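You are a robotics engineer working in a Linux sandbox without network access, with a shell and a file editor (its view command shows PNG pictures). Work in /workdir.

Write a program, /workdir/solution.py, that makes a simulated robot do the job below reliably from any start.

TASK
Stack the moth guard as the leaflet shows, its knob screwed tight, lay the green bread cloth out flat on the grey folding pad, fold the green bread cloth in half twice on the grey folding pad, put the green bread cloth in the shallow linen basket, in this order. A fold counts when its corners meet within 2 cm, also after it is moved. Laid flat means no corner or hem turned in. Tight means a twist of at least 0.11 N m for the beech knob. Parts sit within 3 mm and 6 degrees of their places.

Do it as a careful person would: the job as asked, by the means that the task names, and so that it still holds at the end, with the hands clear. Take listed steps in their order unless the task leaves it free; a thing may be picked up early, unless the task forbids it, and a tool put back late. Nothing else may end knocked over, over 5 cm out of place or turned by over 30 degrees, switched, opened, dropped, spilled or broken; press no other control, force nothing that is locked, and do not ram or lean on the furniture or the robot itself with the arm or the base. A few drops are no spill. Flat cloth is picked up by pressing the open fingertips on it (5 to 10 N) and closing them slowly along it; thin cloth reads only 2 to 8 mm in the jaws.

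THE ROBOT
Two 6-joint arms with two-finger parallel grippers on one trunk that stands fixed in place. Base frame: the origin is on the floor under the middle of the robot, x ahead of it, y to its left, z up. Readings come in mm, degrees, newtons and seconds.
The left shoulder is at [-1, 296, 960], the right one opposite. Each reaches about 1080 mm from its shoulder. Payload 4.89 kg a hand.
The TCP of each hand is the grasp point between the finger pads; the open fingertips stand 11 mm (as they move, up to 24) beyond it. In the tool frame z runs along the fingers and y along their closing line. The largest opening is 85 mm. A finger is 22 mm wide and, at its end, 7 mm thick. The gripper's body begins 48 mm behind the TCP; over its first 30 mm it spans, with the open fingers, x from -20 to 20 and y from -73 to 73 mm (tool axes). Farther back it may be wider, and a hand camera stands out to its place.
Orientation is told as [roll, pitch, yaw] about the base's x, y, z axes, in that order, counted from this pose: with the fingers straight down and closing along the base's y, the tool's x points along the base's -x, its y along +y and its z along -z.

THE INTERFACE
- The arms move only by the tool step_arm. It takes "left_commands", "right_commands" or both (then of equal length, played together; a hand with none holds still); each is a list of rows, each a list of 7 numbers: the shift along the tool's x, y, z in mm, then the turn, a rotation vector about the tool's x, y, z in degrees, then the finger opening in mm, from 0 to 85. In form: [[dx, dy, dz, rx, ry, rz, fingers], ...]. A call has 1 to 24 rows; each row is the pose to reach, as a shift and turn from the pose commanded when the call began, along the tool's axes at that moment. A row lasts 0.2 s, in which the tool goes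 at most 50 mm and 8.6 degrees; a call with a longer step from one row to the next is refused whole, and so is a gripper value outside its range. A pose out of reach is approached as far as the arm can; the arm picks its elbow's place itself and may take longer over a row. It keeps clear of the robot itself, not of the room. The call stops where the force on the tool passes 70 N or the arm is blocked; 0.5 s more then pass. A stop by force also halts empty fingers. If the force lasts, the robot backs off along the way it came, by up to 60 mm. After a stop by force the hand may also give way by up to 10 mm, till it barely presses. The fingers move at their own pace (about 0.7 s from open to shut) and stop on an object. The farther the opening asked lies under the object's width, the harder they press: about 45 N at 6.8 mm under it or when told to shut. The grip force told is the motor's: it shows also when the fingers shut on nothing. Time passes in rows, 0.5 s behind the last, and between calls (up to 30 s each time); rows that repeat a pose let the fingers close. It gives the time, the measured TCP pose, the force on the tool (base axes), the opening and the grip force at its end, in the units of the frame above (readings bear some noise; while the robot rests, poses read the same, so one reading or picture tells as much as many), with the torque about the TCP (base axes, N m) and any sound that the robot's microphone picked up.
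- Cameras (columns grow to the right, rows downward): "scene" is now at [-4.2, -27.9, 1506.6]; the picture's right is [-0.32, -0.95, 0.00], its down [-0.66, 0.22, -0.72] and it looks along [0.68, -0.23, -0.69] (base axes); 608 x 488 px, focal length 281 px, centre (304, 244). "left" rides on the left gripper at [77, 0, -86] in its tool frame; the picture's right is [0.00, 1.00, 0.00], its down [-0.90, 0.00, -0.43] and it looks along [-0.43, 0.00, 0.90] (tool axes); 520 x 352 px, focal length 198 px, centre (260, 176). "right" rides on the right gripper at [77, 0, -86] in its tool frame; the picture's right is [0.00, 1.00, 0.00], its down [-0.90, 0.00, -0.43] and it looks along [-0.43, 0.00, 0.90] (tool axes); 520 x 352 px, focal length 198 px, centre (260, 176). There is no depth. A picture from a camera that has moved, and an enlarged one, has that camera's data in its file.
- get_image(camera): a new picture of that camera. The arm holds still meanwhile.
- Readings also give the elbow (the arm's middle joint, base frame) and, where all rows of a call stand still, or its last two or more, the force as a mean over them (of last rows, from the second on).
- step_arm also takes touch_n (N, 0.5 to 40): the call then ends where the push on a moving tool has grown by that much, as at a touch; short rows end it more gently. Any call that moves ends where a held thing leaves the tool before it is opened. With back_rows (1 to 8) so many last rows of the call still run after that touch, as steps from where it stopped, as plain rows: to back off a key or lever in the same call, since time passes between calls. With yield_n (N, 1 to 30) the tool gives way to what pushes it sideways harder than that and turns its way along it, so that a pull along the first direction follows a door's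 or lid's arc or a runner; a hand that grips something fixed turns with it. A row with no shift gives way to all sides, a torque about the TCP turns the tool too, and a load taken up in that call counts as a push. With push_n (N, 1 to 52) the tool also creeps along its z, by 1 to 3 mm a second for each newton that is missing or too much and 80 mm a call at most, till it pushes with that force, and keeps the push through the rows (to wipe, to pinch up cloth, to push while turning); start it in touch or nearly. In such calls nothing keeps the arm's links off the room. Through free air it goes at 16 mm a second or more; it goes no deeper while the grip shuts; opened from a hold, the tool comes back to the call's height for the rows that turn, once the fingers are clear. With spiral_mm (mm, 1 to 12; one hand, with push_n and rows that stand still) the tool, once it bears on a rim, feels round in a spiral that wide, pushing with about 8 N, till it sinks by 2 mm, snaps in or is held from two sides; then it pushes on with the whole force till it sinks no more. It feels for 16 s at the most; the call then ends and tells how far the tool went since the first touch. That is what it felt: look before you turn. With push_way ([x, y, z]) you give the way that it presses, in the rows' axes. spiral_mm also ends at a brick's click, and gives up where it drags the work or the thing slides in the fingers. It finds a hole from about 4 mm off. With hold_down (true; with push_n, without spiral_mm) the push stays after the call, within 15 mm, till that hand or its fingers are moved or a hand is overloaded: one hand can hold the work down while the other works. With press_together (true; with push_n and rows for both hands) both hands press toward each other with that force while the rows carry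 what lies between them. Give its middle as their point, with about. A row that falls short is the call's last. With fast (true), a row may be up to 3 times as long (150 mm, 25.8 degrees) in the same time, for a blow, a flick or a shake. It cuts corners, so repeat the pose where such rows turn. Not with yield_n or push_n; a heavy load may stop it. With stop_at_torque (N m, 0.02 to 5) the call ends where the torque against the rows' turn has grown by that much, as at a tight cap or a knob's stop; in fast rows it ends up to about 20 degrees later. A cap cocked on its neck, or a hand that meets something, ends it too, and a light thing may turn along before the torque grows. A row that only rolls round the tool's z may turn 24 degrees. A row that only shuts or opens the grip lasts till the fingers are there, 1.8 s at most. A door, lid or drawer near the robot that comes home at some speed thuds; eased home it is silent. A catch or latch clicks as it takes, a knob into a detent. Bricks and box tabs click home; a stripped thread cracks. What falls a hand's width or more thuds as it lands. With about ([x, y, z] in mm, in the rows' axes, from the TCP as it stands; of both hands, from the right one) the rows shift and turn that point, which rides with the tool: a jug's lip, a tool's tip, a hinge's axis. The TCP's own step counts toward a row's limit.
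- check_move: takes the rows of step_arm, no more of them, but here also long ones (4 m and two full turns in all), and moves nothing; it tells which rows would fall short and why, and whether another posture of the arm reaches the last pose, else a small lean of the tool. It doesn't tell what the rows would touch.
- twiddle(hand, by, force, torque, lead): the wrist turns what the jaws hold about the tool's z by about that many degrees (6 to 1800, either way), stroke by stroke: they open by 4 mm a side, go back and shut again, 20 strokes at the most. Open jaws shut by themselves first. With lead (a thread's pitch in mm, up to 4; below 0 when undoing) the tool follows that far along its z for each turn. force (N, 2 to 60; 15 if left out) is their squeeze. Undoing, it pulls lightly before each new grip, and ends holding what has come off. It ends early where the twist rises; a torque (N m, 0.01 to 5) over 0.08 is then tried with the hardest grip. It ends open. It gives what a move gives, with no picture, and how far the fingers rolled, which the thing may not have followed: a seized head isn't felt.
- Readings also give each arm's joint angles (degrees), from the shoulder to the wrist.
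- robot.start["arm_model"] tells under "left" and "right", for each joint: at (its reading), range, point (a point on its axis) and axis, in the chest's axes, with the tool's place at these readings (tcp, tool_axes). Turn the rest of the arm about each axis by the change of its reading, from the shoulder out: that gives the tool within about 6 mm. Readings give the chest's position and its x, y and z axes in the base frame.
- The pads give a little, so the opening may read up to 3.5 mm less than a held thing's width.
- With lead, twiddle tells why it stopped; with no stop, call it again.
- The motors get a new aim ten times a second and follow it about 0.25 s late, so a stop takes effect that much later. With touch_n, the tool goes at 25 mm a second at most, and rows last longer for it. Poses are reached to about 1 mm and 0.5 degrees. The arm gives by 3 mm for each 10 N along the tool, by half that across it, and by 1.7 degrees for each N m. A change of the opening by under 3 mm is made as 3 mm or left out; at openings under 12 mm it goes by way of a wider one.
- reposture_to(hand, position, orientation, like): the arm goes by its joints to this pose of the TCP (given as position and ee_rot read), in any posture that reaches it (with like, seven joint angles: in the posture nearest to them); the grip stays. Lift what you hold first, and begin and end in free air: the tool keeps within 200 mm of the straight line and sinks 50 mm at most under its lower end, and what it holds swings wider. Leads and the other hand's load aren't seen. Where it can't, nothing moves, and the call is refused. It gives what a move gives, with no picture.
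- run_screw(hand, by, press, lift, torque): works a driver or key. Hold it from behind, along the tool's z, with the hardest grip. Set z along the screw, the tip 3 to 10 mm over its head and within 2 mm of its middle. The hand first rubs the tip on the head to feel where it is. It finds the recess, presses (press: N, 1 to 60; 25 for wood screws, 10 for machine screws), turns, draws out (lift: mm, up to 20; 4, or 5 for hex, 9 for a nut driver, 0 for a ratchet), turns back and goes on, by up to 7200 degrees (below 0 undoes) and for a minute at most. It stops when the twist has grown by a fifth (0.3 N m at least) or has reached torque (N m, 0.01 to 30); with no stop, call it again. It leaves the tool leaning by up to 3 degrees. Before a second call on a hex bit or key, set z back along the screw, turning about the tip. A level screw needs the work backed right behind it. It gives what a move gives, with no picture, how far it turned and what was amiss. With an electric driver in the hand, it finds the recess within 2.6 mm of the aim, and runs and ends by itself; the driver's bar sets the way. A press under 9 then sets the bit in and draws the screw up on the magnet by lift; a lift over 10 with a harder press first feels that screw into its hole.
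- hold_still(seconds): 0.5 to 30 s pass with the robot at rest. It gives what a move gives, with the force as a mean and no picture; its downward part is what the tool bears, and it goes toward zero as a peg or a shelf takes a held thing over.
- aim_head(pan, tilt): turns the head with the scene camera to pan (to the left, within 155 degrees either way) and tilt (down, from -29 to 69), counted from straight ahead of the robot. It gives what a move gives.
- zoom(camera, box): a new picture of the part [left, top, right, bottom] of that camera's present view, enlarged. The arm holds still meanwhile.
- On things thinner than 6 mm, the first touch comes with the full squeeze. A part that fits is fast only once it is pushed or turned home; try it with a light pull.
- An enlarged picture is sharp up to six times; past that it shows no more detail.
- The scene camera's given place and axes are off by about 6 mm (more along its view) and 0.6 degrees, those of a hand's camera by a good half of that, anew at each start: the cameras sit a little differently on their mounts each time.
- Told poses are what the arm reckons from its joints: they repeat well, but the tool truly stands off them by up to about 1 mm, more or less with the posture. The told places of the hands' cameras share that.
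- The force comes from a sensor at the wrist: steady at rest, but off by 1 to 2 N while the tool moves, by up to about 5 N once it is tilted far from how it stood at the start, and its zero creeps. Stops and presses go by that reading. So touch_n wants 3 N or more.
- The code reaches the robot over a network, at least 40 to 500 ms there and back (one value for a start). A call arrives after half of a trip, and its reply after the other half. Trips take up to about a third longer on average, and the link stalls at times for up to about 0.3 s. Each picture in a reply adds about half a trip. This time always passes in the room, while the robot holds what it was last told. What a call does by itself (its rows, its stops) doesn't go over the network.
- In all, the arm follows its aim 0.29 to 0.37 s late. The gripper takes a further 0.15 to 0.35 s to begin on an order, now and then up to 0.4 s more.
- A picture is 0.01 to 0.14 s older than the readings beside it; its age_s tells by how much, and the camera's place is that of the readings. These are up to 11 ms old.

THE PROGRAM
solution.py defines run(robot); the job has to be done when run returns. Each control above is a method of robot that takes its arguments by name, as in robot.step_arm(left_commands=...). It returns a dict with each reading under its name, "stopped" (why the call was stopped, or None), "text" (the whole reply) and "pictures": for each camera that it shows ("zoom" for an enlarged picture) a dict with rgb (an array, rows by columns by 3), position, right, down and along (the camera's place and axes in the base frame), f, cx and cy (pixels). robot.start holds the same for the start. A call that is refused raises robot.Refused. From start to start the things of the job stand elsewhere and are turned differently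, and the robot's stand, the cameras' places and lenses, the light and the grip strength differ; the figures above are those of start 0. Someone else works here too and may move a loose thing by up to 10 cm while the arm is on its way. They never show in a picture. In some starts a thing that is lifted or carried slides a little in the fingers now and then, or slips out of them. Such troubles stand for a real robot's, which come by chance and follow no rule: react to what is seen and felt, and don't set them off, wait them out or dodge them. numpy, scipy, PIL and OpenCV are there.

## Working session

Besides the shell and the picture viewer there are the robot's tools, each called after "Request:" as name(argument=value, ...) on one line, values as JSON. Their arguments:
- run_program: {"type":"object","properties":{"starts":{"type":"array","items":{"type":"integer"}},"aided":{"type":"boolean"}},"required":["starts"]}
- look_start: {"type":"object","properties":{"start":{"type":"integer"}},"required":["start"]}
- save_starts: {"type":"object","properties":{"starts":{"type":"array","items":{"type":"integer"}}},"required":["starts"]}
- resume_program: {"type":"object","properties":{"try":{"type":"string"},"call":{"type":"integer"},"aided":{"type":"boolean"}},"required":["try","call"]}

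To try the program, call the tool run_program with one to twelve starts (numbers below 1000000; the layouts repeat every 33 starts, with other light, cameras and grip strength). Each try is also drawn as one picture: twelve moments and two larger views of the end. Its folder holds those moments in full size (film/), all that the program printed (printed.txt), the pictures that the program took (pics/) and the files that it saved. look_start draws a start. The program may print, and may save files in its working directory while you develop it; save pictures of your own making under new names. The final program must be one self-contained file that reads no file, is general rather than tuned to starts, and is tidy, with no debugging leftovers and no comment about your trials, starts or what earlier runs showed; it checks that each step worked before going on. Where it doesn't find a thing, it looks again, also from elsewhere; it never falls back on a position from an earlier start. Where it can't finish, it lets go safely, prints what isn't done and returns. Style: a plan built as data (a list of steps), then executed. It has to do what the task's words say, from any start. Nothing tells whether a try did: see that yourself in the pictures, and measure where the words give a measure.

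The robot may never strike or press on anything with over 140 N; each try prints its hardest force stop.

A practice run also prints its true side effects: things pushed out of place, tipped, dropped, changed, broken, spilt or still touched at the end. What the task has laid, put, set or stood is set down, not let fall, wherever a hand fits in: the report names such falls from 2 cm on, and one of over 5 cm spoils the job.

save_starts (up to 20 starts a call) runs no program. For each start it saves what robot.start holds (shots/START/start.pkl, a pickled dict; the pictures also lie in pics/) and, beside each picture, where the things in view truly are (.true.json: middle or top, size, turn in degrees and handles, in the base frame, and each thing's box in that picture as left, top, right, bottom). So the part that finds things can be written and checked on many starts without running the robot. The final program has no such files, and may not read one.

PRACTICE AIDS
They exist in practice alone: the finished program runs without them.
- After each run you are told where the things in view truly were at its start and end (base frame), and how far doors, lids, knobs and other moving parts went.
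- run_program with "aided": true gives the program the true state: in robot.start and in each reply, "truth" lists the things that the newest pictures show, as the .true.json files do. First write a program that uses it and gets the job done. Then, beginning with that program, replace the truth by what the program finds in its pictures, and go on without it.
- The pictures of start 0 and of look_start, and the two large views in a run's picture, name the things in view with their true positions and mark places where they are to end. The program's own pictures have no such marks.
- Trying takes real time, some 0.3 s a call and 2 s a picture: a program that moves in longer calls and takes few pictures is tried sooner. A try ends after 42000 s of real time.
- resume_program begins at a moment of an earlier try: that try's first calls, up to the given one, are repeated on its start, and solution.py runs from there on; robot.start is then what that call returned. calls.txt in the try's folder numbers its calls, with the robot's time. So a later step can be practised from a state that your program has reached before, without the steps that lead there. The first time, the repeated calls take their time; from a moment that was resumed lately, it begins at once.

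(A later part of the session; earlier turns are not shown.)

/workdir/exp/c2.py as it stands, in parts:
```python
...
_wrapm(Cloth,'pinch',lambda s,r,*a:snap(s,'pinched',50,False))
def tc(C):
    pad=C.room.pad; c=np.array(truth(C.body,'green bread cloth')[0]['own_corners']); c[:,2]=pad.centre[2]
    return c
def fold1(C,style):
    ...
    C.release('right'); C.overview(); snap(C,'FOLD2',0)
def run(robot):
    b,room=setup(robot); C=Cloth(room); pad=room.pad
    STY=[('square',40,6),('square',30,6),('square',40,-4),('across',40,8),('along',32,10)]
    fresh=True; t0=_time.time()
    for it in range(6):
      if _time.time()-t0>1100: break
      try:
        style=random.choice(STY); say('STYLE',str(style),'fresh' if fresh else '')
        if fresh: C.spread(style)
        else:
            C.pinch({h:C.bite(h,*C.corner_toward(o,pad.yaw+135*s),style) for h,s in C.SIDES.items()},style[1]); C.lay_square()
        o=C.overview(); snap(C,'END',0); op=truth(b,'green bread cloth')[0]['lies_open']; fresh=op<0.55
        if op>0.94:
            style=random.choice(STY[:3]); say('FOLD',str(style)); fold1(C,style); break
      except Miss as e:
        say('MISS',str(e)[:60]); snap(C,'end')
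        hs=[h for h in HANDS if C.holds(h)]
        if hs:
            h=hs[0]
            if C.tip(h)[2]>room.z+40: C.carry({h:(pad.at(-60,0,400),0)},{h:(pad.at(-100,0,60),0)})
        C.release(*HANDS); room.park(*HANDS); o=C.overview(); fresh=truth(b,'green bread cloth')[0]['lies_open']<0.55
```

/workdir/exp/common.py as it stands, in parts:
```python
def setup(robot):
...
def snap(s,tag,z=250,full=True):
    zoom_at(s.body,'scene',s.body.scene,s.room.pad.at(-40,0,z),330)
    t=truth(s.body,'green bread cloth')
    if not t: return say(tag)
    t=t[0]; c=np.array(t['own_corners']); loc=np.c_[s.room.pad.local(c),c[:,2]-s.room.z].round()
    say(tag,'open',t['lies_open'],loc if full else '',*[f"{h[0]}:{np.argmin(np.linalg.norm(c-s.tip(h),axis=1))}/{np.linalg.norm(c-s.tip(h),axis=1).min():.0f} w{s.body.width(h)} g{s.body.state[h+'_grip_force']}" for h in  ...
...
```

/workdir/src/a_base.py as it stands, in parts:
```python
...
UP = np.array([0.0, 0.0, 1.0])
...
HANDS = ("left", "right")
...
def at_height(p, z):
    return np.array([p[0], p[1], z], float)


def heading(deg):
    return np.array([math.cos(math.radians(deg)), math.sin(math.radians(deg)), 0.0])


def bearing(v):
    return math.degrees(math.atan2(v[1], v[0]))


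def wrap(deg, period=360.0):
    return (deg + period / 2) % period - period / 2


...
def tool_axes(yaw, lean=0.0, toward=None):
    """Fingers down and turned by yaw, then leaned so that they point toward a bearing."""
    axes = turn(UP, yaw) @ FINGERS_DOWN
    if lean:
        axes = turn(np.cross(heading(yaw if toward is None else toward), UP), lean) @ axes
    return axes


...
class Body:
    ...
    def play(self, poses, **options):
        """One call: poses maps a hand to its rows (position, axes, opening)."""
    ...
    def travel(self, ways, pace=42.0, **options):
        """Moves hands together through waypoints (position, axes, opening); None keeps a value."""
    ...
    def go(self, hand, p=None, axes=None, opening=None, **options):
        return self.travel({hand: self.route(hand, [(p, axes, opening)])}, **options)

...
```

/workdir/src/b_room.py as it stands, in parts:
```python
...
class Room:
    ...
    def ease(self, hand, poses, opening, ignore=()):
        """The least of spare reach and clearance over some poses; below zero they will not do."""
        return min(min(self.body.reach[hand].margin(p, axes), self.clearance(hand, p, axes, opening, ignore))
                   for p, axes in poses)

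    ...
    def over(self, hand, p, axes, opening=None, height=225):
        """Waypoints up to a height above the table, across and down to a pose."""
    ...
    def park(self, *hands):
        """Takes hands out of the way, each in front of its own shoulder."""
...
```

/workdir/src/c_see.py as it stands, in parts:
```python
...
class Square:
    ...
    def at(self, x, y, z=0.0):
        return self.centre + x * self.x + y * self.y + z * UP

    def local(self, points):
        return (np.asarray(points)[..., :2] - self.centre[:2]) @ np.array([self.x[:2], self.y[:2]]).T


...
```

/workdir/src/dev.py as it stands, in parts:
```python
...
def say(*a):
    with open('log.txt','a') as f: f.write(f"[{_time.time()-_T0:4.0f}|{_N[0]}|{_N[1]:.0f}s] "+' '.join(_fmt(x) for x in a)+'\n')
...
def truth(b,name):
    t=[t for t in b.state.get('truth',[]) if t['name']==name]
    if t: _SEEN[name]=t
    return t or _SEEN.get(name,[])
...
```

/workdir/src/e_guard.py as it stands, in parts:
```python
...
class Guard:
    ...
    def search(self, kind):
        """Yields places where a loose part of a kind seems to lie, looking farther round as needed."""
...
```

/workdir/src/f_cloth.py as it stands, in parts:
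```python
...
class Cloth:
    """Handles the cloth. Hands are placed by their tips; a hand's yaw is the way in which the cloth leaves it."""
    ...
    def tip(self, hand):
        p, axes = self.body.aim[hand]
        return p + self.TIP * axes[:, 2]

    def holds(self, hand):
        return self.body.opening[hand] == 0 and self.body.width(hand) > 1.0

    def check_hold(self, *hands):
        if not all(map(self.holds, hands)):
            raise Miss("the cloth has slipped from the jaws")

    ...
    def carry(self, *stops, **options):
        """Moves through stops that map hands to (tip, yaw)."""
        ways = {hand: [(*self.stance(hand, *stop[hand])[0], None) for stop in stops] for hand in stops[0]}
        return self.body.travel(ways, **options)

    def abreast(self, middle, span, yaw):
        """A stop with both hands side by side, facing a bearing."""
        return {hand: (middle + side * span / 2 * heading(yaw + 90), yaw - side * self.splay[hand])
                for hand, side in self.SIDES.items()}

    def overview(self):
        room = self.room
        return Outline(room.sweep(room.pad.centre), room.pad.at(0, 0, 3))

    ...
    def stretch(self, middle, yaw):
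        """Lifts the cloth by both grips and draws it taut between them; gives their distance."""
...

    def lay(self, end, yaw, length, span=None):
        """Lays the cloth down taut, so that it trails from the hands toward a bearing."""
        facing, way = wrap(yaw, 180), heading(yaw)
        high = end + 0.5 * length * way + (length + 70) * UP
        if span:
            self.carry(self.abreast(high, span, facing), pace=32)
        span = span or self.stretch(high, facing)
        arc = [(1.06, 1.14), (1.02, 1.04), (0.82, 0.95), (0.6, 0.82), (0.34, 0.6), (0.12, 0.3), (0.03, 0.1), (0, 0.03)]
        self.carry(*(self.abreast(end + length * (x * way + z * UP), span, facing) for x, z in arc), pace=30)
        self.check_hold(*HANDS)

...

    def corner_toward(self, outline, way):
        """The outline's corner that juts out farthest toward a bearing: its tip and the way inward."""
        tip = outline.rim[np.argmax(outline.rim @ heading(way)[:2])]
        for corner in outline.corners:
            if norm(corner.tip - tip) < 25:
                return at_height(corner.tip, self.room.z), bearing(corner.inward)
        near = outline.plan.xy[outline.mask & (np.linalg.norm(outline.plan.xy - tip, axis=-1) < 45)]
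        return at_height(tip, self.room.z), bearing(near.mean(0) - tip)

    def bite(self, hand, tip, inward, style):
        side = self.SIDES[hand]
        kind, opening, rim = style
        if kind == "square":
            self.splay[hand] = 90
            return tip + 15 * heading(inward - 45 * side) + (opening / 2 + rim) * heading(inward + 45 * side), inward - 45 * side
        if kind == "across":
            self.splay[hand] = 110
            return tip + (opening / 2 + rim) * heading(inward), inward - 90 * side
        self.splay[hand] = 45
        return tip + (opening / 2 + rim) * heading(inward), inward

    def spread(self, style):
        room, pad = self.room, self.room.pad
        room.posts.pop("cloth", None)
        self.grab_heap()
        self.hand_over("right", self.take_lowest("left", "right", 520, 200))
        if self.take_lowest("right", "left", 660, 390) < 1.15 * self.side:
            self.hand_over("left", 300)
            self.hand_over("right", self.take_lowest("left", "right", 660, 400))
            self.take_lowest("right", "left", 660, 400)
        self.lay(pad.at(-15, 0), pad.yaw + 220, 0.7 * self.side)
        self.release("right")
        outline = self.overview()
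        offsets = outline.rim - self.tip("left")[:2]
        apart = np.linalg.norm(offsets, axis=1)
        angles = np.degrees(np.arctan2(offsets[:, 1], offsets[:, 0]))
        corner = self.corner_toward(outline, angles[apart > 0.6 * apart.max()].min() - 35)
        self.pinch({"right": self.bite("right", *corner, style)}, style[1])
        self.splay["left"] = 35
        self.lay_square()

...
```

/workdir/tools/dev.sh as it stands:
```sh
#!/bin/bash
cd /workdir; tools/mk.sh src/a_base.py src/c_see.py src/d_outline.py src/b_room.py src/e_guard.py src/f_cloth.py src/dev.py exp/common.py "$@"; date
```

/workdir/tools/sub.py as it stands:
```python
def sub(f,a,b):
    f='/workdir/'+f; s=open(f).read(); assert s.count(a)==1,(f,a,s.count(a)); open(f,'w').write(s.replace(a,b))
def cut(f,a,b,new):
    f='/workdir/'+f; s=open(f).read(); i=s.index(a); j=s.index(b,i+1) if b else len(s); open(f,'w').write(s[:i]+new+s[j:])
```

View /workdir/view/a.png

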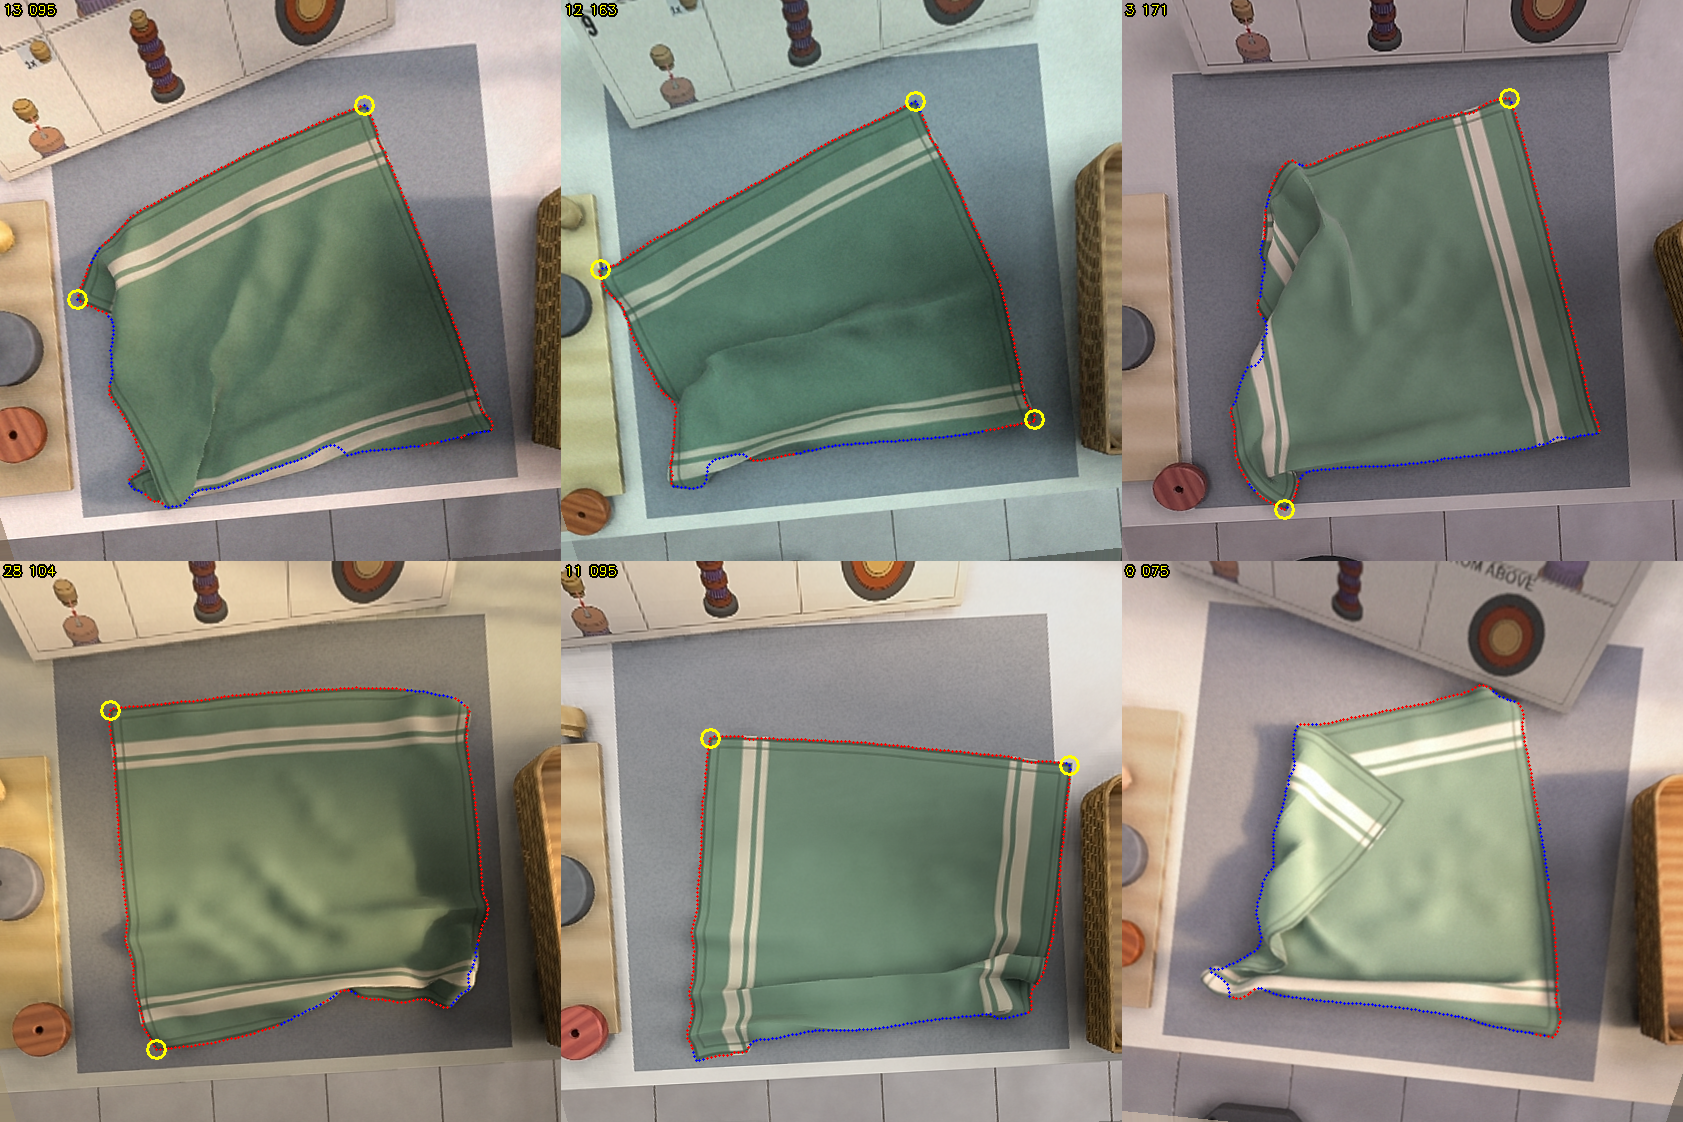

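```bash
cd /workdir && cat > tools/pinches.py <<'E'
import json,sys,glob,re
for d in sorted(glob.glob(f'runs/{sys.argv[1]}_start*')):
    z=eval(re.search(r'grey folding pad (\[.*?\])',open(d+'/log.txt').read()).group(1))[2]
    C=[json.loads(l) for l in open(d+'/calls.jsonl')]
    for i,c in enumerate(C):
        if 'push_n' in c['opt']:
            p=C[i-1]
            for h in('left','right'):
                if p[h+'_grip_width']-c[h+'_grip_width']>10:
                    n=C[min(i+2,len(C)-1)]
                    print(d.split('start')[1],c['n'],h[0],'op',p[h+'_grip_width'],'z',round(p[h+'_position'][2]-z,1),'F',p[h+'_wrist_force'][2],bool(p['stopped']),'-> z',round(c[h+'_position'][2]-z,1),'F',c[h+'_wrist_force'][2],'w',c[h+'_grip_width'],'g',c[h+'_grip_force'],'dt',round(c['time_s']-p['time_s'],1),'rot',[round(v) for v in c[h+'_ee_rot'][:2]])
E
python3 tools/pinches.py 018
```

```text
0 28 r op 56.0 z 35.5 F 0.0 True -> z 28.9 F 4.9 w 5.2 g 29.5 dt 3.5 rot [0, 0]
0 62 r op 40.8 z 24.5 F 1.8 True -> z 25.6 F 6.6 w 2.4 g 45.2 dt 1.8 rot [0, 0]
0 80 l op 40.4 z 22.5 F 2.6 True -> z 24.4 F 5.9 w 2.8 g 44.9 dt 1.7 rot [0, 0]
0 82 r op 40.0 z 24.3 F 1.9 True -> z 25.8 F 6.1 w 2.0 g 11.9 dt 5.9 rot [0, 0]
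11 28 r op 56.0 z 21.7 F 2.1 True -> z 26.0 F 4.5 w 2.9 g 2.6 dt 5.8 rot [0, 0]
11 62 r op 40.3 z 24.3 F 2.2 True -> z 26.2 F 4.9 w 4.0 g 3.1 dt 5.8 rot [0, 0]
11 80 l op 40.3 z 26.1 F 1.6 True -> z 27.7 F 6.0 w 3.2 g 2.5 dt 5.8 rot [0, 0]
11 82 r op 40.0 z 24.9 F 1.9 True -> z 26.2 F 6.3 w 3.5 g 5.6 dt 5.8 rot [0, 0]
11 100 l op 30.1 z 26.6 F 1.1 True -> z 26.9 F 5.2 w 2.4 g 23.7 dt 1.5 rot [0, 0]
11 102 r op 30.1 z 27.0 F 2.0 True -> z 27.1 F 6.7 w 4.0 g 6.6 dt 5.8 rot [0, 0]
12 28 r op 56.4 z 35.9 F 0.6 True -> z 33.4 F 4.4 w 11.3 g 27.6 dt 2.4 rot [0, 0]
12 76 r op 40.3 z 25.1 F 1.5 True -> z 26.2 F 5.0 w 0.0 g 21.8 dt 1.5 rot [0, 0]
12 90 r op 56.4 z 23.0 F 2.0 True -> z 27.2 F 5.1 w 0.0 g 1.9 dt 5.7 rot [0, 0]
12 104 r op 56.4 z 22.3 F 2.1 True -> z 26.5 F 6.0 w 2.4 g 11.2 dt 5.7 rot [0, 0]
12 150 r op 40.1 z 24.4 F 1.3 True -> z 25.5 F 5.9 w 2.4 g 29.7 dt 1.9 rot [0, 0]
13 28 r op 56.4 z 31.2 F 1.0 True -> z 31.0 F 5.1 w 2.8 g 35.1 dt 2.8 rot [0, 0]
13 62 r op 40.0 z 25.1 F 0.6 True -> z 27.3 F 6.5 w 4.3 g 34.6 dt 1.6 rot [0, 0]
13 80 l op 30.0 z 23.2 F 1.5 True -> z 24.0 F 5.4 w 3.6 g 10.1 dt 5.8 rot [0, 0]
13 82 r op 30.0 z 25.5 F 0.7 True -> z 25.8 F 5.0 w 3.2 g 4.9 dt 5.8 rot [0, 0]
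13 100 l op 40.0 z 24.8 F 1.1 True -> z 26.4 F 6.0 w 3.6 g 34.8 dt 1.8 rot [0, 0]
13 102 r op 40.0 z 24.1 F 1.3 True -> z 25.9 F 5.1 w 2.4 g 35.0 dt 2.0 rot [0, 0]
27 33 r op 56.3 z 33.7 F 0.5 True -> z 31.2 F 4.7 w 5.9 g 15.3 dt 5.9 rot [0, 0]
27 67 r op 30.4 z 26.4 F 2.5 True -> z 26.7 F 5.2 w 2.8 g 7.0 dt 5.9 rot [0, 0]
28 29 r op 56.3 z 27.3 F 1.8 True -> z 29.4 F 5.8 w 9.7 g 42.2 dt 4.1 rot [0, 0]
28 71 r op 40.5 z 24.2 F 1.8 True -> z 25.6 F 6.1 w 2.4 g 42.6 dt 1.8 rot [0, 0]
28 89 l op 40.0 z 25.2 F 1.3 True -> z 25.9 F 6.0 w 2.0 g 42.5 dt 1.9 rot [0, 0]
28 91 r op 40.0 z 24.7 F 0.5 True -> z 26.0 F 6.5 w 3.3 g 11.6 dt 6.0 rot [0, 0]
28 109 l op 40.5 z 24.2 F 1.5 True -> z 25.9 F 5.9 w 3.3 g 12.1 dt 6.1 rot [0, 0]
28 111 r op 40.5 z 24.1 F 1.4 True -> z 25.7 F 6.5 w 11.7 g 39.6 dt 3.0 rot [0, 0]
3 28 r op 55.9 z 29.8 F 1.1 True -> z 36.5 F 7.2 w 6.5 g 27.3 dt 2.6 rot [0, 0]
3 63 r op 39.6 z 24.2 F 1.3 True -> z 25.6 F 6.8 w 1.6 g 0.6 dt 5.8 rot [0, 0]
3 80 r op 56.4 z 24.7 F 1.9 True -> z 29.8 F 5.6 w 10.0 g 37.2 dt 2.3 rot [0, 0]
3 158 r op 40.0 z 24.2 F 1.5 True -> z 25.7 F 5.4 w 2.9 g 5.9 dt 5.8 rot [0, 0]
35 29 r op 56.1 z 30.9 F 0.2 True -> z 31.6 F 4.8 w 6.8 g 15.6 dt 2.6 rot [0, 0]
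35 63 r op 30.3 z 26.0 F 0.7 True -> z 26.5 F 6.6 w 3.1 g 3.9 dt 5.7 rot [0, 0]
35 81 l op 29.9 z 26.5 F 1.1 True -> z 26.3 F 5.7 w 2.0 g 22.6 dt 1.9 rot [0, 0]
35 83 r op 29.9 z 26.3 F 1.9 True -> z 27.2 F 5.7 w 2.4 g 23.0 dt 1.6 rot [0, 0]
35 101 l op 39.4 z 26.0 F 1.3 True -> z 27.7 F 5.0 w 2.4 g 23.0 dt 1.7 rot [0, 0]
35 103 r op 40.5 z 26.0 F 1.6 True -> z 29.3 F 10.0 w 6.1 g 22.4 dt 1.6 rot [0, 0]
```

```bash
cd /workdir
python3 - <<'E'
import sys; sys.path.insert(0,'tools')
from sub import *
f='src/f_cloth.py'
cut(f,'    def lay(self','    def corner_toward','''    def lay(self, start, yaw, length, way, span=None):
        """Lowers the hanging cloth from a place and draws it a way along the pad, so that it trails toward a bearing."""
        facing = wrap(yaw, 180)
        high = start - 0.45 * length * heading(yaw) + (length + 70) * UP
        if span:
            self.carry(self.abreast(high, span, facing), pace=32)
        span = span or self.stretch(high, facing)
        arc = [*(length * np.array([(-0.03, 1.14), (0, 1.05), (0.14, 0.94), (0.4, 0.68), (0.85, 0.14)])), (way, 10)]
        self.carry(*(self.abreast(start - x * heading(yaw) + z * UP, span, facing) for x, z in arc), pace=30)
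        self.check_hold(*HANDS)

    def press(self, places, opening, leans=(0, 8, -8, 16, -16, 24, -24, 32, -32, 40, -40)):
        """Sets open fingertips on the cloth; places maps hands to (place, yaw)."""
        room, body, poses = self.room, self.body, {}
        for hand, (place, yaw) in places.items():
            options = [tool_axes(yaw, lean) for lean in leans]
            options = [(at_height(place, room.z + 4) - self.TIP * axes[:, 2], axes) for axes in options]
            poses[hand] = max(options, key=lambda pose: min(4, room.ease(hand, [pose], opening)))
        body.travel({h: room.over(h, p + 22 * UP, axes, opening) for h, (p, axes) in poses.items()})
        for hand, (p, axes) in poses.items():
            body.go(hand, p - 20 * UP, touch_n=4, pace=4)

    def pinch(self, places, opening=44, **options):
        """Presses open fingers on the cloth and shuts them slowly."""
        self.press(places, opening, **options)
        for hand in places:
            p, axes = self.body.aim[hand]
            self.body.play({hand: [(p, axes, float(wide)) for wide in (*np.linspace(opening, 14, 5), 0)]},
                           push_n=7, push_way=(-UP @ axes).tolist())
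            self.check_hold(hand)

    def slide(self, hand, place, yaw, shift, opening=70, force=4):
        """Draws the cloth along the pad under the fingertips."""
        self.press({hand: (place, yaw)}, opening)
        p, axes = self.body.aim[hand]
        self.body.go(hand, p + shift, pace=14, push_n=force, push_way=(-UP @ axes).tolist())

    def release(self, *hands):
        body = self.body
        body.travel({h: [(None, None, 40), (body.aim[h][0] + 60 * UP, None, None)] for h in hands}, pace=20)

''')
sub(f,'''        if kind == "across":''','''        if kind == "side":
            self.splay[hand] = 0
            return tip + 13 * heading(inward + 45 * side) + (opening / 2 + rim) * heading(inward - 45 * side), inward + 45 * side
        if kind == "across":''')
sub(f,"self.lay(pad.at(-15, 0), pad.yaw + 220, 0.7 * self.side)","self.lay(pad.at(-15, 0) + 232 * heading(pad.yaw + 220), pad.yaw + 220, 0.7 * self.side, 240)")
cut(f,'''        self.splay["left"] = 35''',None,'''        self.splay["left"] = 0
        self.lay_square()

    def lay_square(self, span=None):
        pad = self.room.pad
        self.lay(pad.at(70, 0), pad.yaw, self.side - 20, 70 + pad.half + 25 + 70, span)
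        self.release(*HANDS)
        self.room.park("left")
        self.draw_back()

    def draw_back(self):
        pad = self.room.pad
        outline = self.overview()
        rim = pad.local(outline.rim)
        y = pad.local(outline.middle)[1]
        far = rim[np.abs(rim[:, 1] - y) < 10, 0].max()
        self.slide("right", pad.at(far - 30, y), pad.yaw, (125 - far) * pad.x - y * pad.y)
''')
cut('exp/c2.py','def run(robot)',None,'''def run(robot):
    b,room=setup(robot); C=Cloth(room); pad=room.pad
    STY=[('square',36,6),('side',36,6),('across',40,8),('along',32,10)]
    fresh=True; t0=_time.time()
    for it in range(6):
      if _time.time()-t0>1200: break
      try:
        style=random.choice(STY); say('STYLE',str(style),'fresh' if fresh else '')
        if fresh: C.spread(style)
        else:
            C.pinch({h:C.bite(h,*C.corner_toward(o,pad.yaw+135*s),style) for h,s in C.SIDES.items()},style[1]); C.lay_square()
        o=C.overview(); snap(C,'END',0); op=truth(b,'green bread cloth')[0]['lies_open']; fresh=op<0.55
        if op>0.94:
            style=random.choice(STY); say('FOLD',str(style)); fold1(C,style); break
      except Miss as e:
        say('MISS',str(e)[:60]); snap(C,'end')
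        hs=[h for h in HANDS if C.holds(h)]
        try:
            if hs and C.tip(hs[0])[2]>room.z+40:
                if len(hs)>1: b.go('right',opening=60); room.park('right')
                C.carry({hs[0]:(pad.at(-60,0,400),0)},{hs[0]:(pad.at(-100,0,60),0)})
            C.release(*HANDS)
        except Miss as e: say('MISS2',str(e)[:60])
        room.park(*HANDS); o=C.overview(); fresh=truth(b,'green bread cloth')[0]['lies_open']<0.55
''')
sub('exp/c2.py',"def tc(C)","_db=Cloth.draw_back\ndef _db2(s): snap(s,'hung',0); _db(s)\nCloth.draw_back=_db2\ndef tc(C)")
E
tools/dev.sh exp/c2.py
```

```text
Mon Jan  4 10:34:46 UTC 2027
```

Request:
run_program(starts=[0,3,11,12,13,27,28,35], aided=true)

```text
start 0: the program crashed; ended at 152 s after 76 calls; force stops 0; side effects: lc cloth is still touched; picture: runs/019_start0/film.png
truly, at the start (base frame, mm): moth guard foot middle [761.0, -116.0, 822.0], turned -96.0 degrees; cedar ring middle [662.0, 85.0, 754.0], turned 116.0 degrees; lavender capsule middle [777.0, -36.0, 761.0], turned -61.0 degrees; cedar ring middle [609.0, -9.0, 754.0], turned -119.0 degrees; lavender capsule middle [892.0, 15.0, 761.0], turned -96.0 degrees; cedar ring middle [740.0, 32.0, 757.0], turned -96.0 degrees; lavender capsule middle [906.0, -79.0, 761.0], turned -84.0 degrees; cedar ring middle [674.0, -121.0, 757.0], turned 64.0 degrees; beech knob middle [835.0, -121.0, 763.0], turned -119.0 degrees; green bread cloth middle [778.0, -380.0, 767.0], its own corners [[874.0, -388.0, 757.0], [796.0, -458.0, 743.0], [716.0, -422.0, 754.0], [815.0, -299.0, 773.0]], 22% lying open; grey folding pad top [775.0, -399.0, 742.0], turned -96.0 degrees; basket top [708.0, -753.0, 747.0], turned -87.0 degrees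; moth guard board middle [768.0, -51.0, 746.0], turned -96.0 degrees
truly, at the end (base frame, mm): moth guard foot middle [761.0, -116.0, 822.0], turned -96.0 degrees; cedar ring middle [662.0, 85.0, 754.0], turned 116.0 degrees; lavender capsule middle [777.0, -36.0, 761.0], turned -61.0 degrees; cedar ring middle [609.0, -9.0, 754.0], turned -119.0 degrees; lavender capsule middle [892.0, 15.0, 761.0], turned -96.0 degrees; cedar ring middle [740.0, 32.0, 757.0], turned -96.0 degrees; lavender capsule middle [906.0, -79.0, 761.0], turned -84.0 degrees; cedar ring middle [674.0, -121.0, 757.0], turned 64.0 degrees; beech knob middle [835.0, -121.0, 763.0], turned -119.0 degrees; green bread cloth middle [456.0, 430.0, 874.0], its own corners [[415.0, 479.0, 841.0], [435.0, 479.0, 1050.0], [450.0, 420.0, 750.0], [522.0, 391.0, 649.0]], 15% lying open; grey folding pad top [775.0, -399.0, 742.0], turned -96.0 degrees; basket top [708.0, -753.0, 747.0], turned -87.0 degrees; moth guard leaflet middle [1068.0, -398.0, 875.0], turned -110.0 degrees
Traceback (most recent call last):
  File "solution.py", line 1470, in run
    if fresh: C.spread(style)
              ~~~~~~~~^^^^^^^
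  File "solution.py", line 1325, in spread
    self.lay_square()
    ~~~~~~~~~~~~~~~^^
  File "solution.py", line 1332, in lay_square
    self.draw_back()
    ~~~~~~~~~~~~~~^^
  File "solution.py", line 1432, in _db2
    def _db2(s): snap(s,'hung',0); _db(s)
                                   ~~~^^^
  File "solution.py", line 1337, in draw_back
    rim = pad.local(outline.rim)
                    ^^^^^^^^^^^
AttributeError: 'Outline' object has no attribute 'rim'

start 3: the program ran to its end; ended at 298 s after 151 calls; force stops 0; side effects: none; picture: runs/019_start3/film.png
truly, at the start (base frame, mm): moth guard foot middle [765.0, 62.0, 817.0], turned -87.0 degrees; cedar ring middle [629.0, 246.0, 752.0], turned -79.0 degrees; lavender capsule middle [803.0, 198.0, 758.0], turned 12.0 degrees; cedar ring middle [608.0, 138.0, 751.0], turned 63.0 degrees; lavender capsule middle [868.0, 216.0, 758.0], turned -87.0 degrees; cedar ring middle [718.0, 197.0, 754.0], turned -120.0 degrees; lavender capsule middle [889.0, 118.0, 758.0], turned -2.0 degrees; cedar ring middle [618.0, 2.0, 752.0], turned -161.0 degrees; beech knob middle [675.0, 118.0, 759.0], turned -96.0 degrees; green bread cloth middle [842.0, -200.0, 766.0], its own corners [[937.0, -162.0, 744.0], [870.0, -266.0, 740.0], [742.0, -251.0, 740.0], [854.0, -169.0, 771.0]], 20% lying open; grey folding pad top [824.0, -213.0, 739.0], turned -87.0 degrees; basket top [784.0, -616.0, 744.0], turned -72.0 degrees; moth guard board middle [761.0, 129.0, 743.0], turned -87.0 degrees; shallow linen basket middle [784.0, -616.0, 763.0], turned -72.0 degrees
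truly, at the end (base frame, mm): moth guard foot middle [765.0, 62.0, 817.0], turned -87.0 degrees; cedar ring middle [629.0, 246.0, 752.0], turned -79.0 degrees; lavender capsule middle [803.0, 198.0, 758.0], turned 12.0 degrees; cedar ring middle [608.0, 138.0, 751.0], turned 63.0 degrees; lavender capsule middle [868.0, 216.0, 758.0], turned -87.0 degrees; cedar ring middle [718.0, 197.0, 754.0], turned -120.0 degrees; lavender capsule middle [889.0, 118.0, 758.0], turned -2.0 degrees; cedar ring middle [618.0, 2.0, 752.0], turned -161.0 degrees; beech knob middle [675.0, 118.0, 759.0], turned -96.0 degrees; green bread cloth middle [757.0, -214.0, 741.0], its own corners [[570.0, -43.0, 740.0], [585.0, -400.0, 741.0], [949.0, -385.0, 740.0], [857.0, -89.0, 740.0]], 95% lying open; grey folding pad top [824.0, -213.0, 739.0], turned -87.0 degrees; basket top [784.0, -616.0, 744.0], turned -72.0 degrees; moth guard leaflet middle [1136.0, -219.0, 872.0], turned -87.0 degrees

start 11: the program ran to its end; ended at 320 s after 160 calls; force stops 0; side effects: none; picture: runs/019_start11/film.png
truly, at the start (base frame, mm): moth guard foot middle [804.0, -21.0, 827.0], turned -86.0 degrees; cedar ring middle [652.0, 157.0, 755.0], turned 162.0 degrees; lavender capsule middle [834.0, 128.0, 761.0], turned -86.0 degrees; cedar ring middle [648.0, 53.0, 756.0], turned 2.0 degrees; lavender capsule middle [760.0, 56.0, 761.0], turned 78.0 degrees; cedar ring middle [939.0, 48.0, 757.0], turned -117.0 degrees; lavender capsule middle [858.0, 66.0, 761.0], turned -34.0 degrees; cedar ring middle [666.0, -44.0, 757.0], turned -56.0 degrees; beech knob middle [968.0, -34.0, 756.0], turned -100.0 degrees; green bread cloth middle [820.0, -290.0, 761.0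], its own corners [[949.0, -280.0, 743.0], [878.0, -359.0, 742.0], [701.0, -314.0, 742.0], [809.0, -113.0, 774.0]], 36% lying open; grey folding pad top [853.0, -299.0, 741.0], turned -87.0 degrees; basket top [782.0, -666.0, 746.0], turned -89.0 degrees; shallow linen basket middle [782.0, -666.0, 764.0], turned -89.0 degrees; moth guard board middle [800.0, 45.0, 745.0], turned -86.0 degrees
truly, at the end (base frame, mm): moth guard foot middle [804.0, -21.0, 827.0], turned -86.0 degrees; cedar ring middle [652.0, 157.0, 755.0], turned 162.0 degrees; lavender capsule middle [834.0, 128.0, 761.0], turned -86.0 degrees; cedar ring middle [648.0, 53.0, 756.0], turned 2.0 degrees; lavender capsule middle [760.0, 56.0, 761.0], turned 78.0 degrees; cedar ring middle [939.0, 48.0, 757.0], turned -117.0 degrees; lavender capsule middle [858.0, 66.0, 761.0], turned -34.0 degrees; cedar ring middle [666.0, -44.0, 757.0], turned -56.0 degrees; beech knob middle [968.0, -34.0, 756.0], turned -100.0 degrees; green bread cloth middle [785.0, -288.0, 743.0], its own corners [[926.0, -262.0, 743.0], [976.0, -436.0, 750.0], [617.0, -467.0, 746.0], [593.0, -217.0, 739.0]], 78% lying open; grey folding pad top [853.0, -299.0, 741.0], turned -87.0 degrees; basket top [782.0, -666.0, 746.0], turned -89.0 degrees; moth guard leaflet middle [1163.0, -202.0, 874.0], turned -84.0 degrees

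start 12: the program ran to its end; ended at 305 s after 152 calls; force stops 0; side effects: none; picture: runs/019_start12/film.png
truly, at the start (base frame, mm): moth guard foot middle [800.0, 90.0, 821.0], turned 15.0 degrees; cedar ring middle [627.0, 226.0, 758.0], turned -84.0 degrees; lavender capsule middle [785.0, 207.0, 762.0], turned -174.0 degrees; cedar ring middle [634.0, 146.0, 758.0], turned -84.0 degrees; lavender capsule middle [860.0, 249.0, 762.0], turned -84.0 degrees; cedar ring middle [706.0, 234.0, 758.0], turned -84.0 degrees; lavender capsule middle [897.0, 163.0, 762.0], turned -91.0 degrees; cedar ring middle [597.0, 65.0, 755.0], turned -109.0 degrees; beech knob middle [887.0, 79.0, 763.0], turned 101.0 degrees; green bread cloth middle [745.0, -182.0, 772.0], its own corners [[836.0, -133.0, 749.0], [761.0, -247.0, 744.0], [649.0, -241.0, 744.0], [786.0, -118.0, 767.0]], 20% lying open; grey folding pad top [826.0, -188.0, 743.0], turned -84.0 degrees; basket top [805.0, -564.0, 748.0], turned -88.0 degrees; moth guard board middle [751.0, 157.0, 747.0], turned -84.0 degrees; shallow linen basket middle [805.0, -564.0, 767.0], turned -88.0 degrees
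truly, at the end (base frame, mm): moth guard foot middle [800.0, 90.0, 821.0], turned 15.0 degrees; cedar ring middle [627.0, 226.0, 758.0], turned -84.0 degrees; lavender capsule middle [785.0, 207.0, 762.0], turned -174.0 degrees; cedar ring middle [634.0, 146.0, 758.0], turned -84.0 degrees; lavender capsule middle [860.0, 249.0, 762.0], turned -84.0 degrees; cedar ring middle [706.0, 234.0, 758.0], turned -84.0 degrees; lavender capsule middle [897.0, 163.0, 762.0], turned -91.0 degrees; cedar ring middle [597.0, 65.0, 755.0], turned -109.0 degrees; beech knob middle [887.0, 79.0, 763.0], turned 101.0 degrees; green bread cloth middle [757.0, -188.0, 744.0], its own corners [[910.0, 15.0, 744.0], [553.0, -40.0, 736.0], [600.0, -389.0, 743.0], [953.0, -342.0, 757.0]], 99% lying open; grey folding pad top [826.0, -188.0, 743.0], turned -84.0 degrees; basket top [805.0, -564.0, 748.0], turned -88.0 degrees; moth guard leaflet middle [1127.0, -154.0, 876.0], turned -74.0 degrees

start 13: the program ran to its end; ended at 336 s after 165 calls; force stops 0; side effects: none; picture: runs/019_start13/film.png
truly, at the start (base frame, mm): moth guard foot middle [784.0, -60.0, 827.0], turned -85.0 degrees; cedar ring middle [644.0, 95.0, 754.0], turned -72.0 degrees; lavender capsule middle [811.0, 87.0, 758.0], turned -139.0 degrees; cedar ring middle [624.0, 1.0, 752.0], turned -102.0 degrees; lavender capsule middle [907.0, 109.0, 758.0], turned 1.0 degrees; cedar ring middle [734.0, 90.0, 754.0], turned -85.0 degrees; lavender capsule middle [890.0, 25.0, 758.0], turned -85.0 degrees; cedar ring middle [701.0, -74.0, 754.0], turned -150.0 degrees; beech knob middle [892.0, -55.0, 760.0], turned -85.0 degrees; green bread cloth middle [874.0, -309.0,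 762.0], its own corners [[961.0, -269.0, 741.0], [915.0, -359.0, 738.0], [772.0, -381.0, 738.0], [871.0, -215.0, 781.0]], 23% lying open; grey folding pad top [854.0, -330.0, 738.0], turned -85.0 degrees; basket top [812.0, -706.0, 743.0], turned -92.0 degrees; moth guard board middle [778.0, 10.0, 742.0], turned -85.0 degrees; shallow linen basket middle [812.0, -706.0, 762.0], turned -92.0 degrees
truly, at the end (base frame, mm): moth guard foot middle [784.0, -60.0, 827.0], turned -85.0 degrees; cedar ring middle [644.0, 95.0, 754.0], turned -72.0 degrees; lavender capsule middle [811.0, 87.0, 758.0], turned -139.0 degrees; cedar ring middle [624.0, 1.0, 752.0], turned -102.0 degrees; lavender capsule middle [907.0, 109.0, 758.0], turned 1.0 degrees; cedar ring middle [734.0, 90.0, 754.0], turned -85.0 degrees; lavender capsule middle [890.0, 25.0, 758.0], turned -85.0 degrees; cedar ring middle [701.0, -74.0, 754.0], turned -150.0 degrees; beech knob middle [892.0, -55.0, 760.0], turned -85.0 degrees; green bread cloth middle [811.0, -362.0, 741.0], its own corners [[1040.0, -494.0, 741.0], [724.0, -472.0, 742.0], [674.0, -129.0, 742.0], [736.0, -430.0, 738.0]], 53% lying open; grey folding pad top [854.0, -330.0, 738.0], turned -85.0 degrees; basket top [812.0, -706.0, 743.0], turned -92.0 degrees; moth guard leaflet middle [1120.0, -214.0, 870.0], turned -68.0 degrees

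start 27: the program ran to its end; ended at 309 s after 145 calls; force stops 0; side effects: none; picture: runs/019_start27/film.png
truly, at the start (base frame, mm): moth guard foot middle [790.0, 21.0, 820.0], turned -86.0 degrees; cedar ring middle [631.0, 175.0, 750.0], turned -127.0 degrees; lavender capsule middle [820.0, 174.0, 754.0], turned -86.0 degrees; cedar ring middle [691.0, 71.0, 750.0], turned -113.0 degrees; lavender capsule middle [896.0, 179.0, 754.0], turned -86.0 degrees; cedar ring middle [788.0, 106.0, 750.0], turned -155.0 degrees; lavender capsule middle [899.0, 66.0, 754.0], turned 37.0 degrees; cedar ring middle [638.0, -43.0, 748.0], turned -70.0 degrees; beech knob middle [925.0, -2.0, 756.0], turned -64.0 degrees; green bread cloth middle [851.0, -245.0, 759.0], its own corners [[944.0, -223.0, 736.0], [878.0, -313.0, 736.0], [752.0, -289.0, 736.0], [835.0, -169.0, 784.0]], 23% lying open; grey folding pad top [853.0, -252.0, 735.0], turned -86.0 degrees; basket top [809.0, -629.0, 739.0], turned -90.0 degrees; shallow linen basket middle [809.0, -629.0, 756.0], turned -90.0 degrees; moth guard board middle [785.0, 89.0, 739.0], turned -86.0 degrees
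truly, at the end (base frame, mm): moth guard foot middle [790.0, 21.0, 820.0], turned -86.0 degrees; cedar ring middle [631.0, 175.0, 750.0], turned -127.0 degrees; lavender capsule middle [820.0, 174.0, 754.0], turned -86.0 degrees; cedar ring middle [691.0, 71.0, 750.0], turned -113.0 degrees; lavender capsule middle [896.0, 179.0, 754.0], turned -86.0 degrees; cedar ring middle [788.0, 106.0, 750.0], turned -155.0 degrees; lavender capsule middle [899.0, 66.0, 754.0], turned 37.0 degrees; cedar ring middle [638.0, -43.0, 748.0], turned -70.0 degrees; beech knob middle [925.0, -2.0, 756.0], turned -64.0 degrees; green bread cloth middle [802.0, -269.0, 741.0], its own corners [[709.0, -392.0, 739.0], [691.0, -40.0, 749.0], [669.0, -381.0, 736.0], [1027.0, -390.0, 738.0]], 50% lying open; grey folding pad top [853.0, -252.0, 735.0], turned -86.0 degrees; basket top [809.0, -629.0, 739.0], turned -90.0 degrees; moth guard leaflet middle [1152.0, -286.0, 867.0], turned -84.0 degrees

start 28: the program crashed; ended at 344 s after 162 calls; force stops 0; side effects: lc cloth on the floor; picture: runs/019_start28/film.png
truly, at the start (base frame, mm): moth guard foot middle [812.0, 92.0, 835.0], turned -5.0 degrees; cedar ring middle [659.0, 278.0, 764.0], turned -59.0 degrees; lavender capsule middle [878.0, 241.0, 770.0], turned 170.0 degrees; cedar ring middle [707.0, 161.0, 766.0], turned -3.0 degrees; lavender capsule middle [823.0, 173.0, 770.0], turned 21.0 degrees; cedar ring middle [750.0, 244.0, 766.0], turned -87.0 degrees; lavender capsule middle [903.0, 175.0, 770.0], turned -87.0 degrees; cedar ring middle [671.0, 55.0, 766.0], turned 104.0 degrees; beech knob middle [905.0, 107.0, 771.0], turned -65.0 degrees; green bread cloth middle [893.0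, -160.0, 774.0], its own corners [[987.0, -129.0, 770.0], [934.0, -227.0, 751.0], [779.0, -188.0, 751.0], [915.0, -20.0, 751.0]], 23% lying open; grey folding pad top [856.0, -178.0, 750.0], turned -87.0 degrees; basket top [809.0, -562.0, 755.0], turned -83.0 degrees; moth guard board middle [791.0, 164.0, 754.0], turned -87.0 degrees
truly, at the end (base frame, mm): moth guard foot middle [812.0, 92.0, 835.0], turned -5.0 degrees; cedar ring middle [659.0, 278.0, 764.0], turned -59.0 degrees; lavender capsule middle [878.0, 241.0, 770.0], turned 170.0 degrees; cedar ring middle [707.0, 161.0, 766.0], turned -3.0 degrees; lavender capsule middle [823.0, 173.0, 770.0], turned 21.0 degrees; cedar ring middle [750.0, 244.0, 766.0], turned -87.0 degrees; lavender capsule middle [903.0, 175.0, 770.0], turned -87.0 degrees; cedar ring middle [671.0, 55.0, 766.0], turned 104.0 degrees; beech knob middle [905.0, 107.0, 771.0], turned -65.0 degrees; green bread cloth middle [640.0, -183.0, 17.0], its own corners [[601.0, 53.0, 11.0], [472.0, -204.0, 11.0], [729.0, -396.0, 11.0], [745.0, -127.0, 11.0]], 53% lying open; grey folding pad top [856.0, -178.0, 750.0], turned -87.0 degrees; basket top [809.0, -562.0, 755.0], turned -83.0 degrees; moth guard leaflet middle [1161.0, -125.0, 883.0], turned -82.0 degrees
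Traceback (most recent call last):
  File "solution.py", line 1470, in run
    if fresh: C.spread(style)
              ~~~~~~~~^^^^^^^
  File "solution.py", line 1325, in spread
    self.lay_square()
    ~~~~~~~~~~~~~~~^^
  File "solution.py", line 1332, in lay_square
    self.draw_back()
    ~~~~~~~~~~~~~~^^
  File "solution.py", line 1432, in _db2
    def _db2(s): snap(s,'hung',0); _db(s)
                                   ~~~^^^
  File "solution.py", line 1337, in draw_back
    rim = pad.local(outline.rim)
                    ^^^^^^^^^^^
AttributeError: 'Outline' object has no attribute 'rim'

start 35: the program ran to its end; ended at 367 s after 170 calls; force stops 0; side effects: none; picture: runs/019_start35/film.png
truly, at the start (base frame, mm): moth guard foot middle [757.0, -121.0, 828.0], turned -97.0 degrees; cedar ring middle [661.0, 95.0, 756.0], turned -42.0 degrees; lavender capsule middle [757.0, -31.0, 763.0], turned 110.0 degrees; cedar ring middle [687.0, -37.0, 759.0], turned 77.0 degrees; lavender capsule middle [888.0, 20.0, 763.0], turned -97.0 degrees; cedar ring middle [740.0, 38.0, 759.0], turned -97.0 degrees; lavender capsule middle [879.0, -60.0, 763.0], turned -97.0 degrees; cedar ring middle [640.0, -157.0, 759.0], turned 170.0 degrees; beech knob middle [865.0, -139.0, 765.0], turned -97.0 degrees; green bread cloth middle [723.0, -377.0, 768.0], its own corners [[824.0, -370.0, 745.0], [741.0, -442.0, 744.0], [617.0, -384.0, 744.0], [751.0, -319.0, 774.0]], 22% lying open; basket top [654.0, -794.0, 748.0], turned -97.0 degrees; shallow linen basket middle [654.0, -794.0, 765.0], turned -97.0 degrees
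truly, at the end (base frame, mm): moth guard foot middle [757.0, -121.0, 828.0], turned -97.0 degrees; cedar ring middle [661.0, 95.0, 756.0], turned -42.0 degrees; lavender capsule middle [757.0, -31.0, 763.0], turned 110.0 degrees; cedar ring middle [687.0, -37.0, 759.0], turned 77.0 degrees; lavender capsule middle [888.0, 20.0, 763.0], turned -97.0 degrees; cedar ring middle [740.0, 38.0, 759.0], turned -97.0 degrees; lavender capsule middle [879.0, -60.0, 763.0], turned -97.0 degrees; cedar ring middle [630.0, -165.0, 757.0], turned 144.0 degrees; beech knob middle [865.0, -139.0, 765.0], turned -97.0 degrees; green bread cloth middle [694.0, -364.0, 744.0], its own corners [[509.0, -531.0, 728.0], [538.0, -176.0, 719.0], [877.0, -190.0, 745.0], [862.0, -556.0, 744.0]], 95% lying open; grey folding pad top [770.0, -399.0, 743.0], turned -97.0 degrees; basket top [654.0, -794.0, 748.0], turned -97.0 degrees
```

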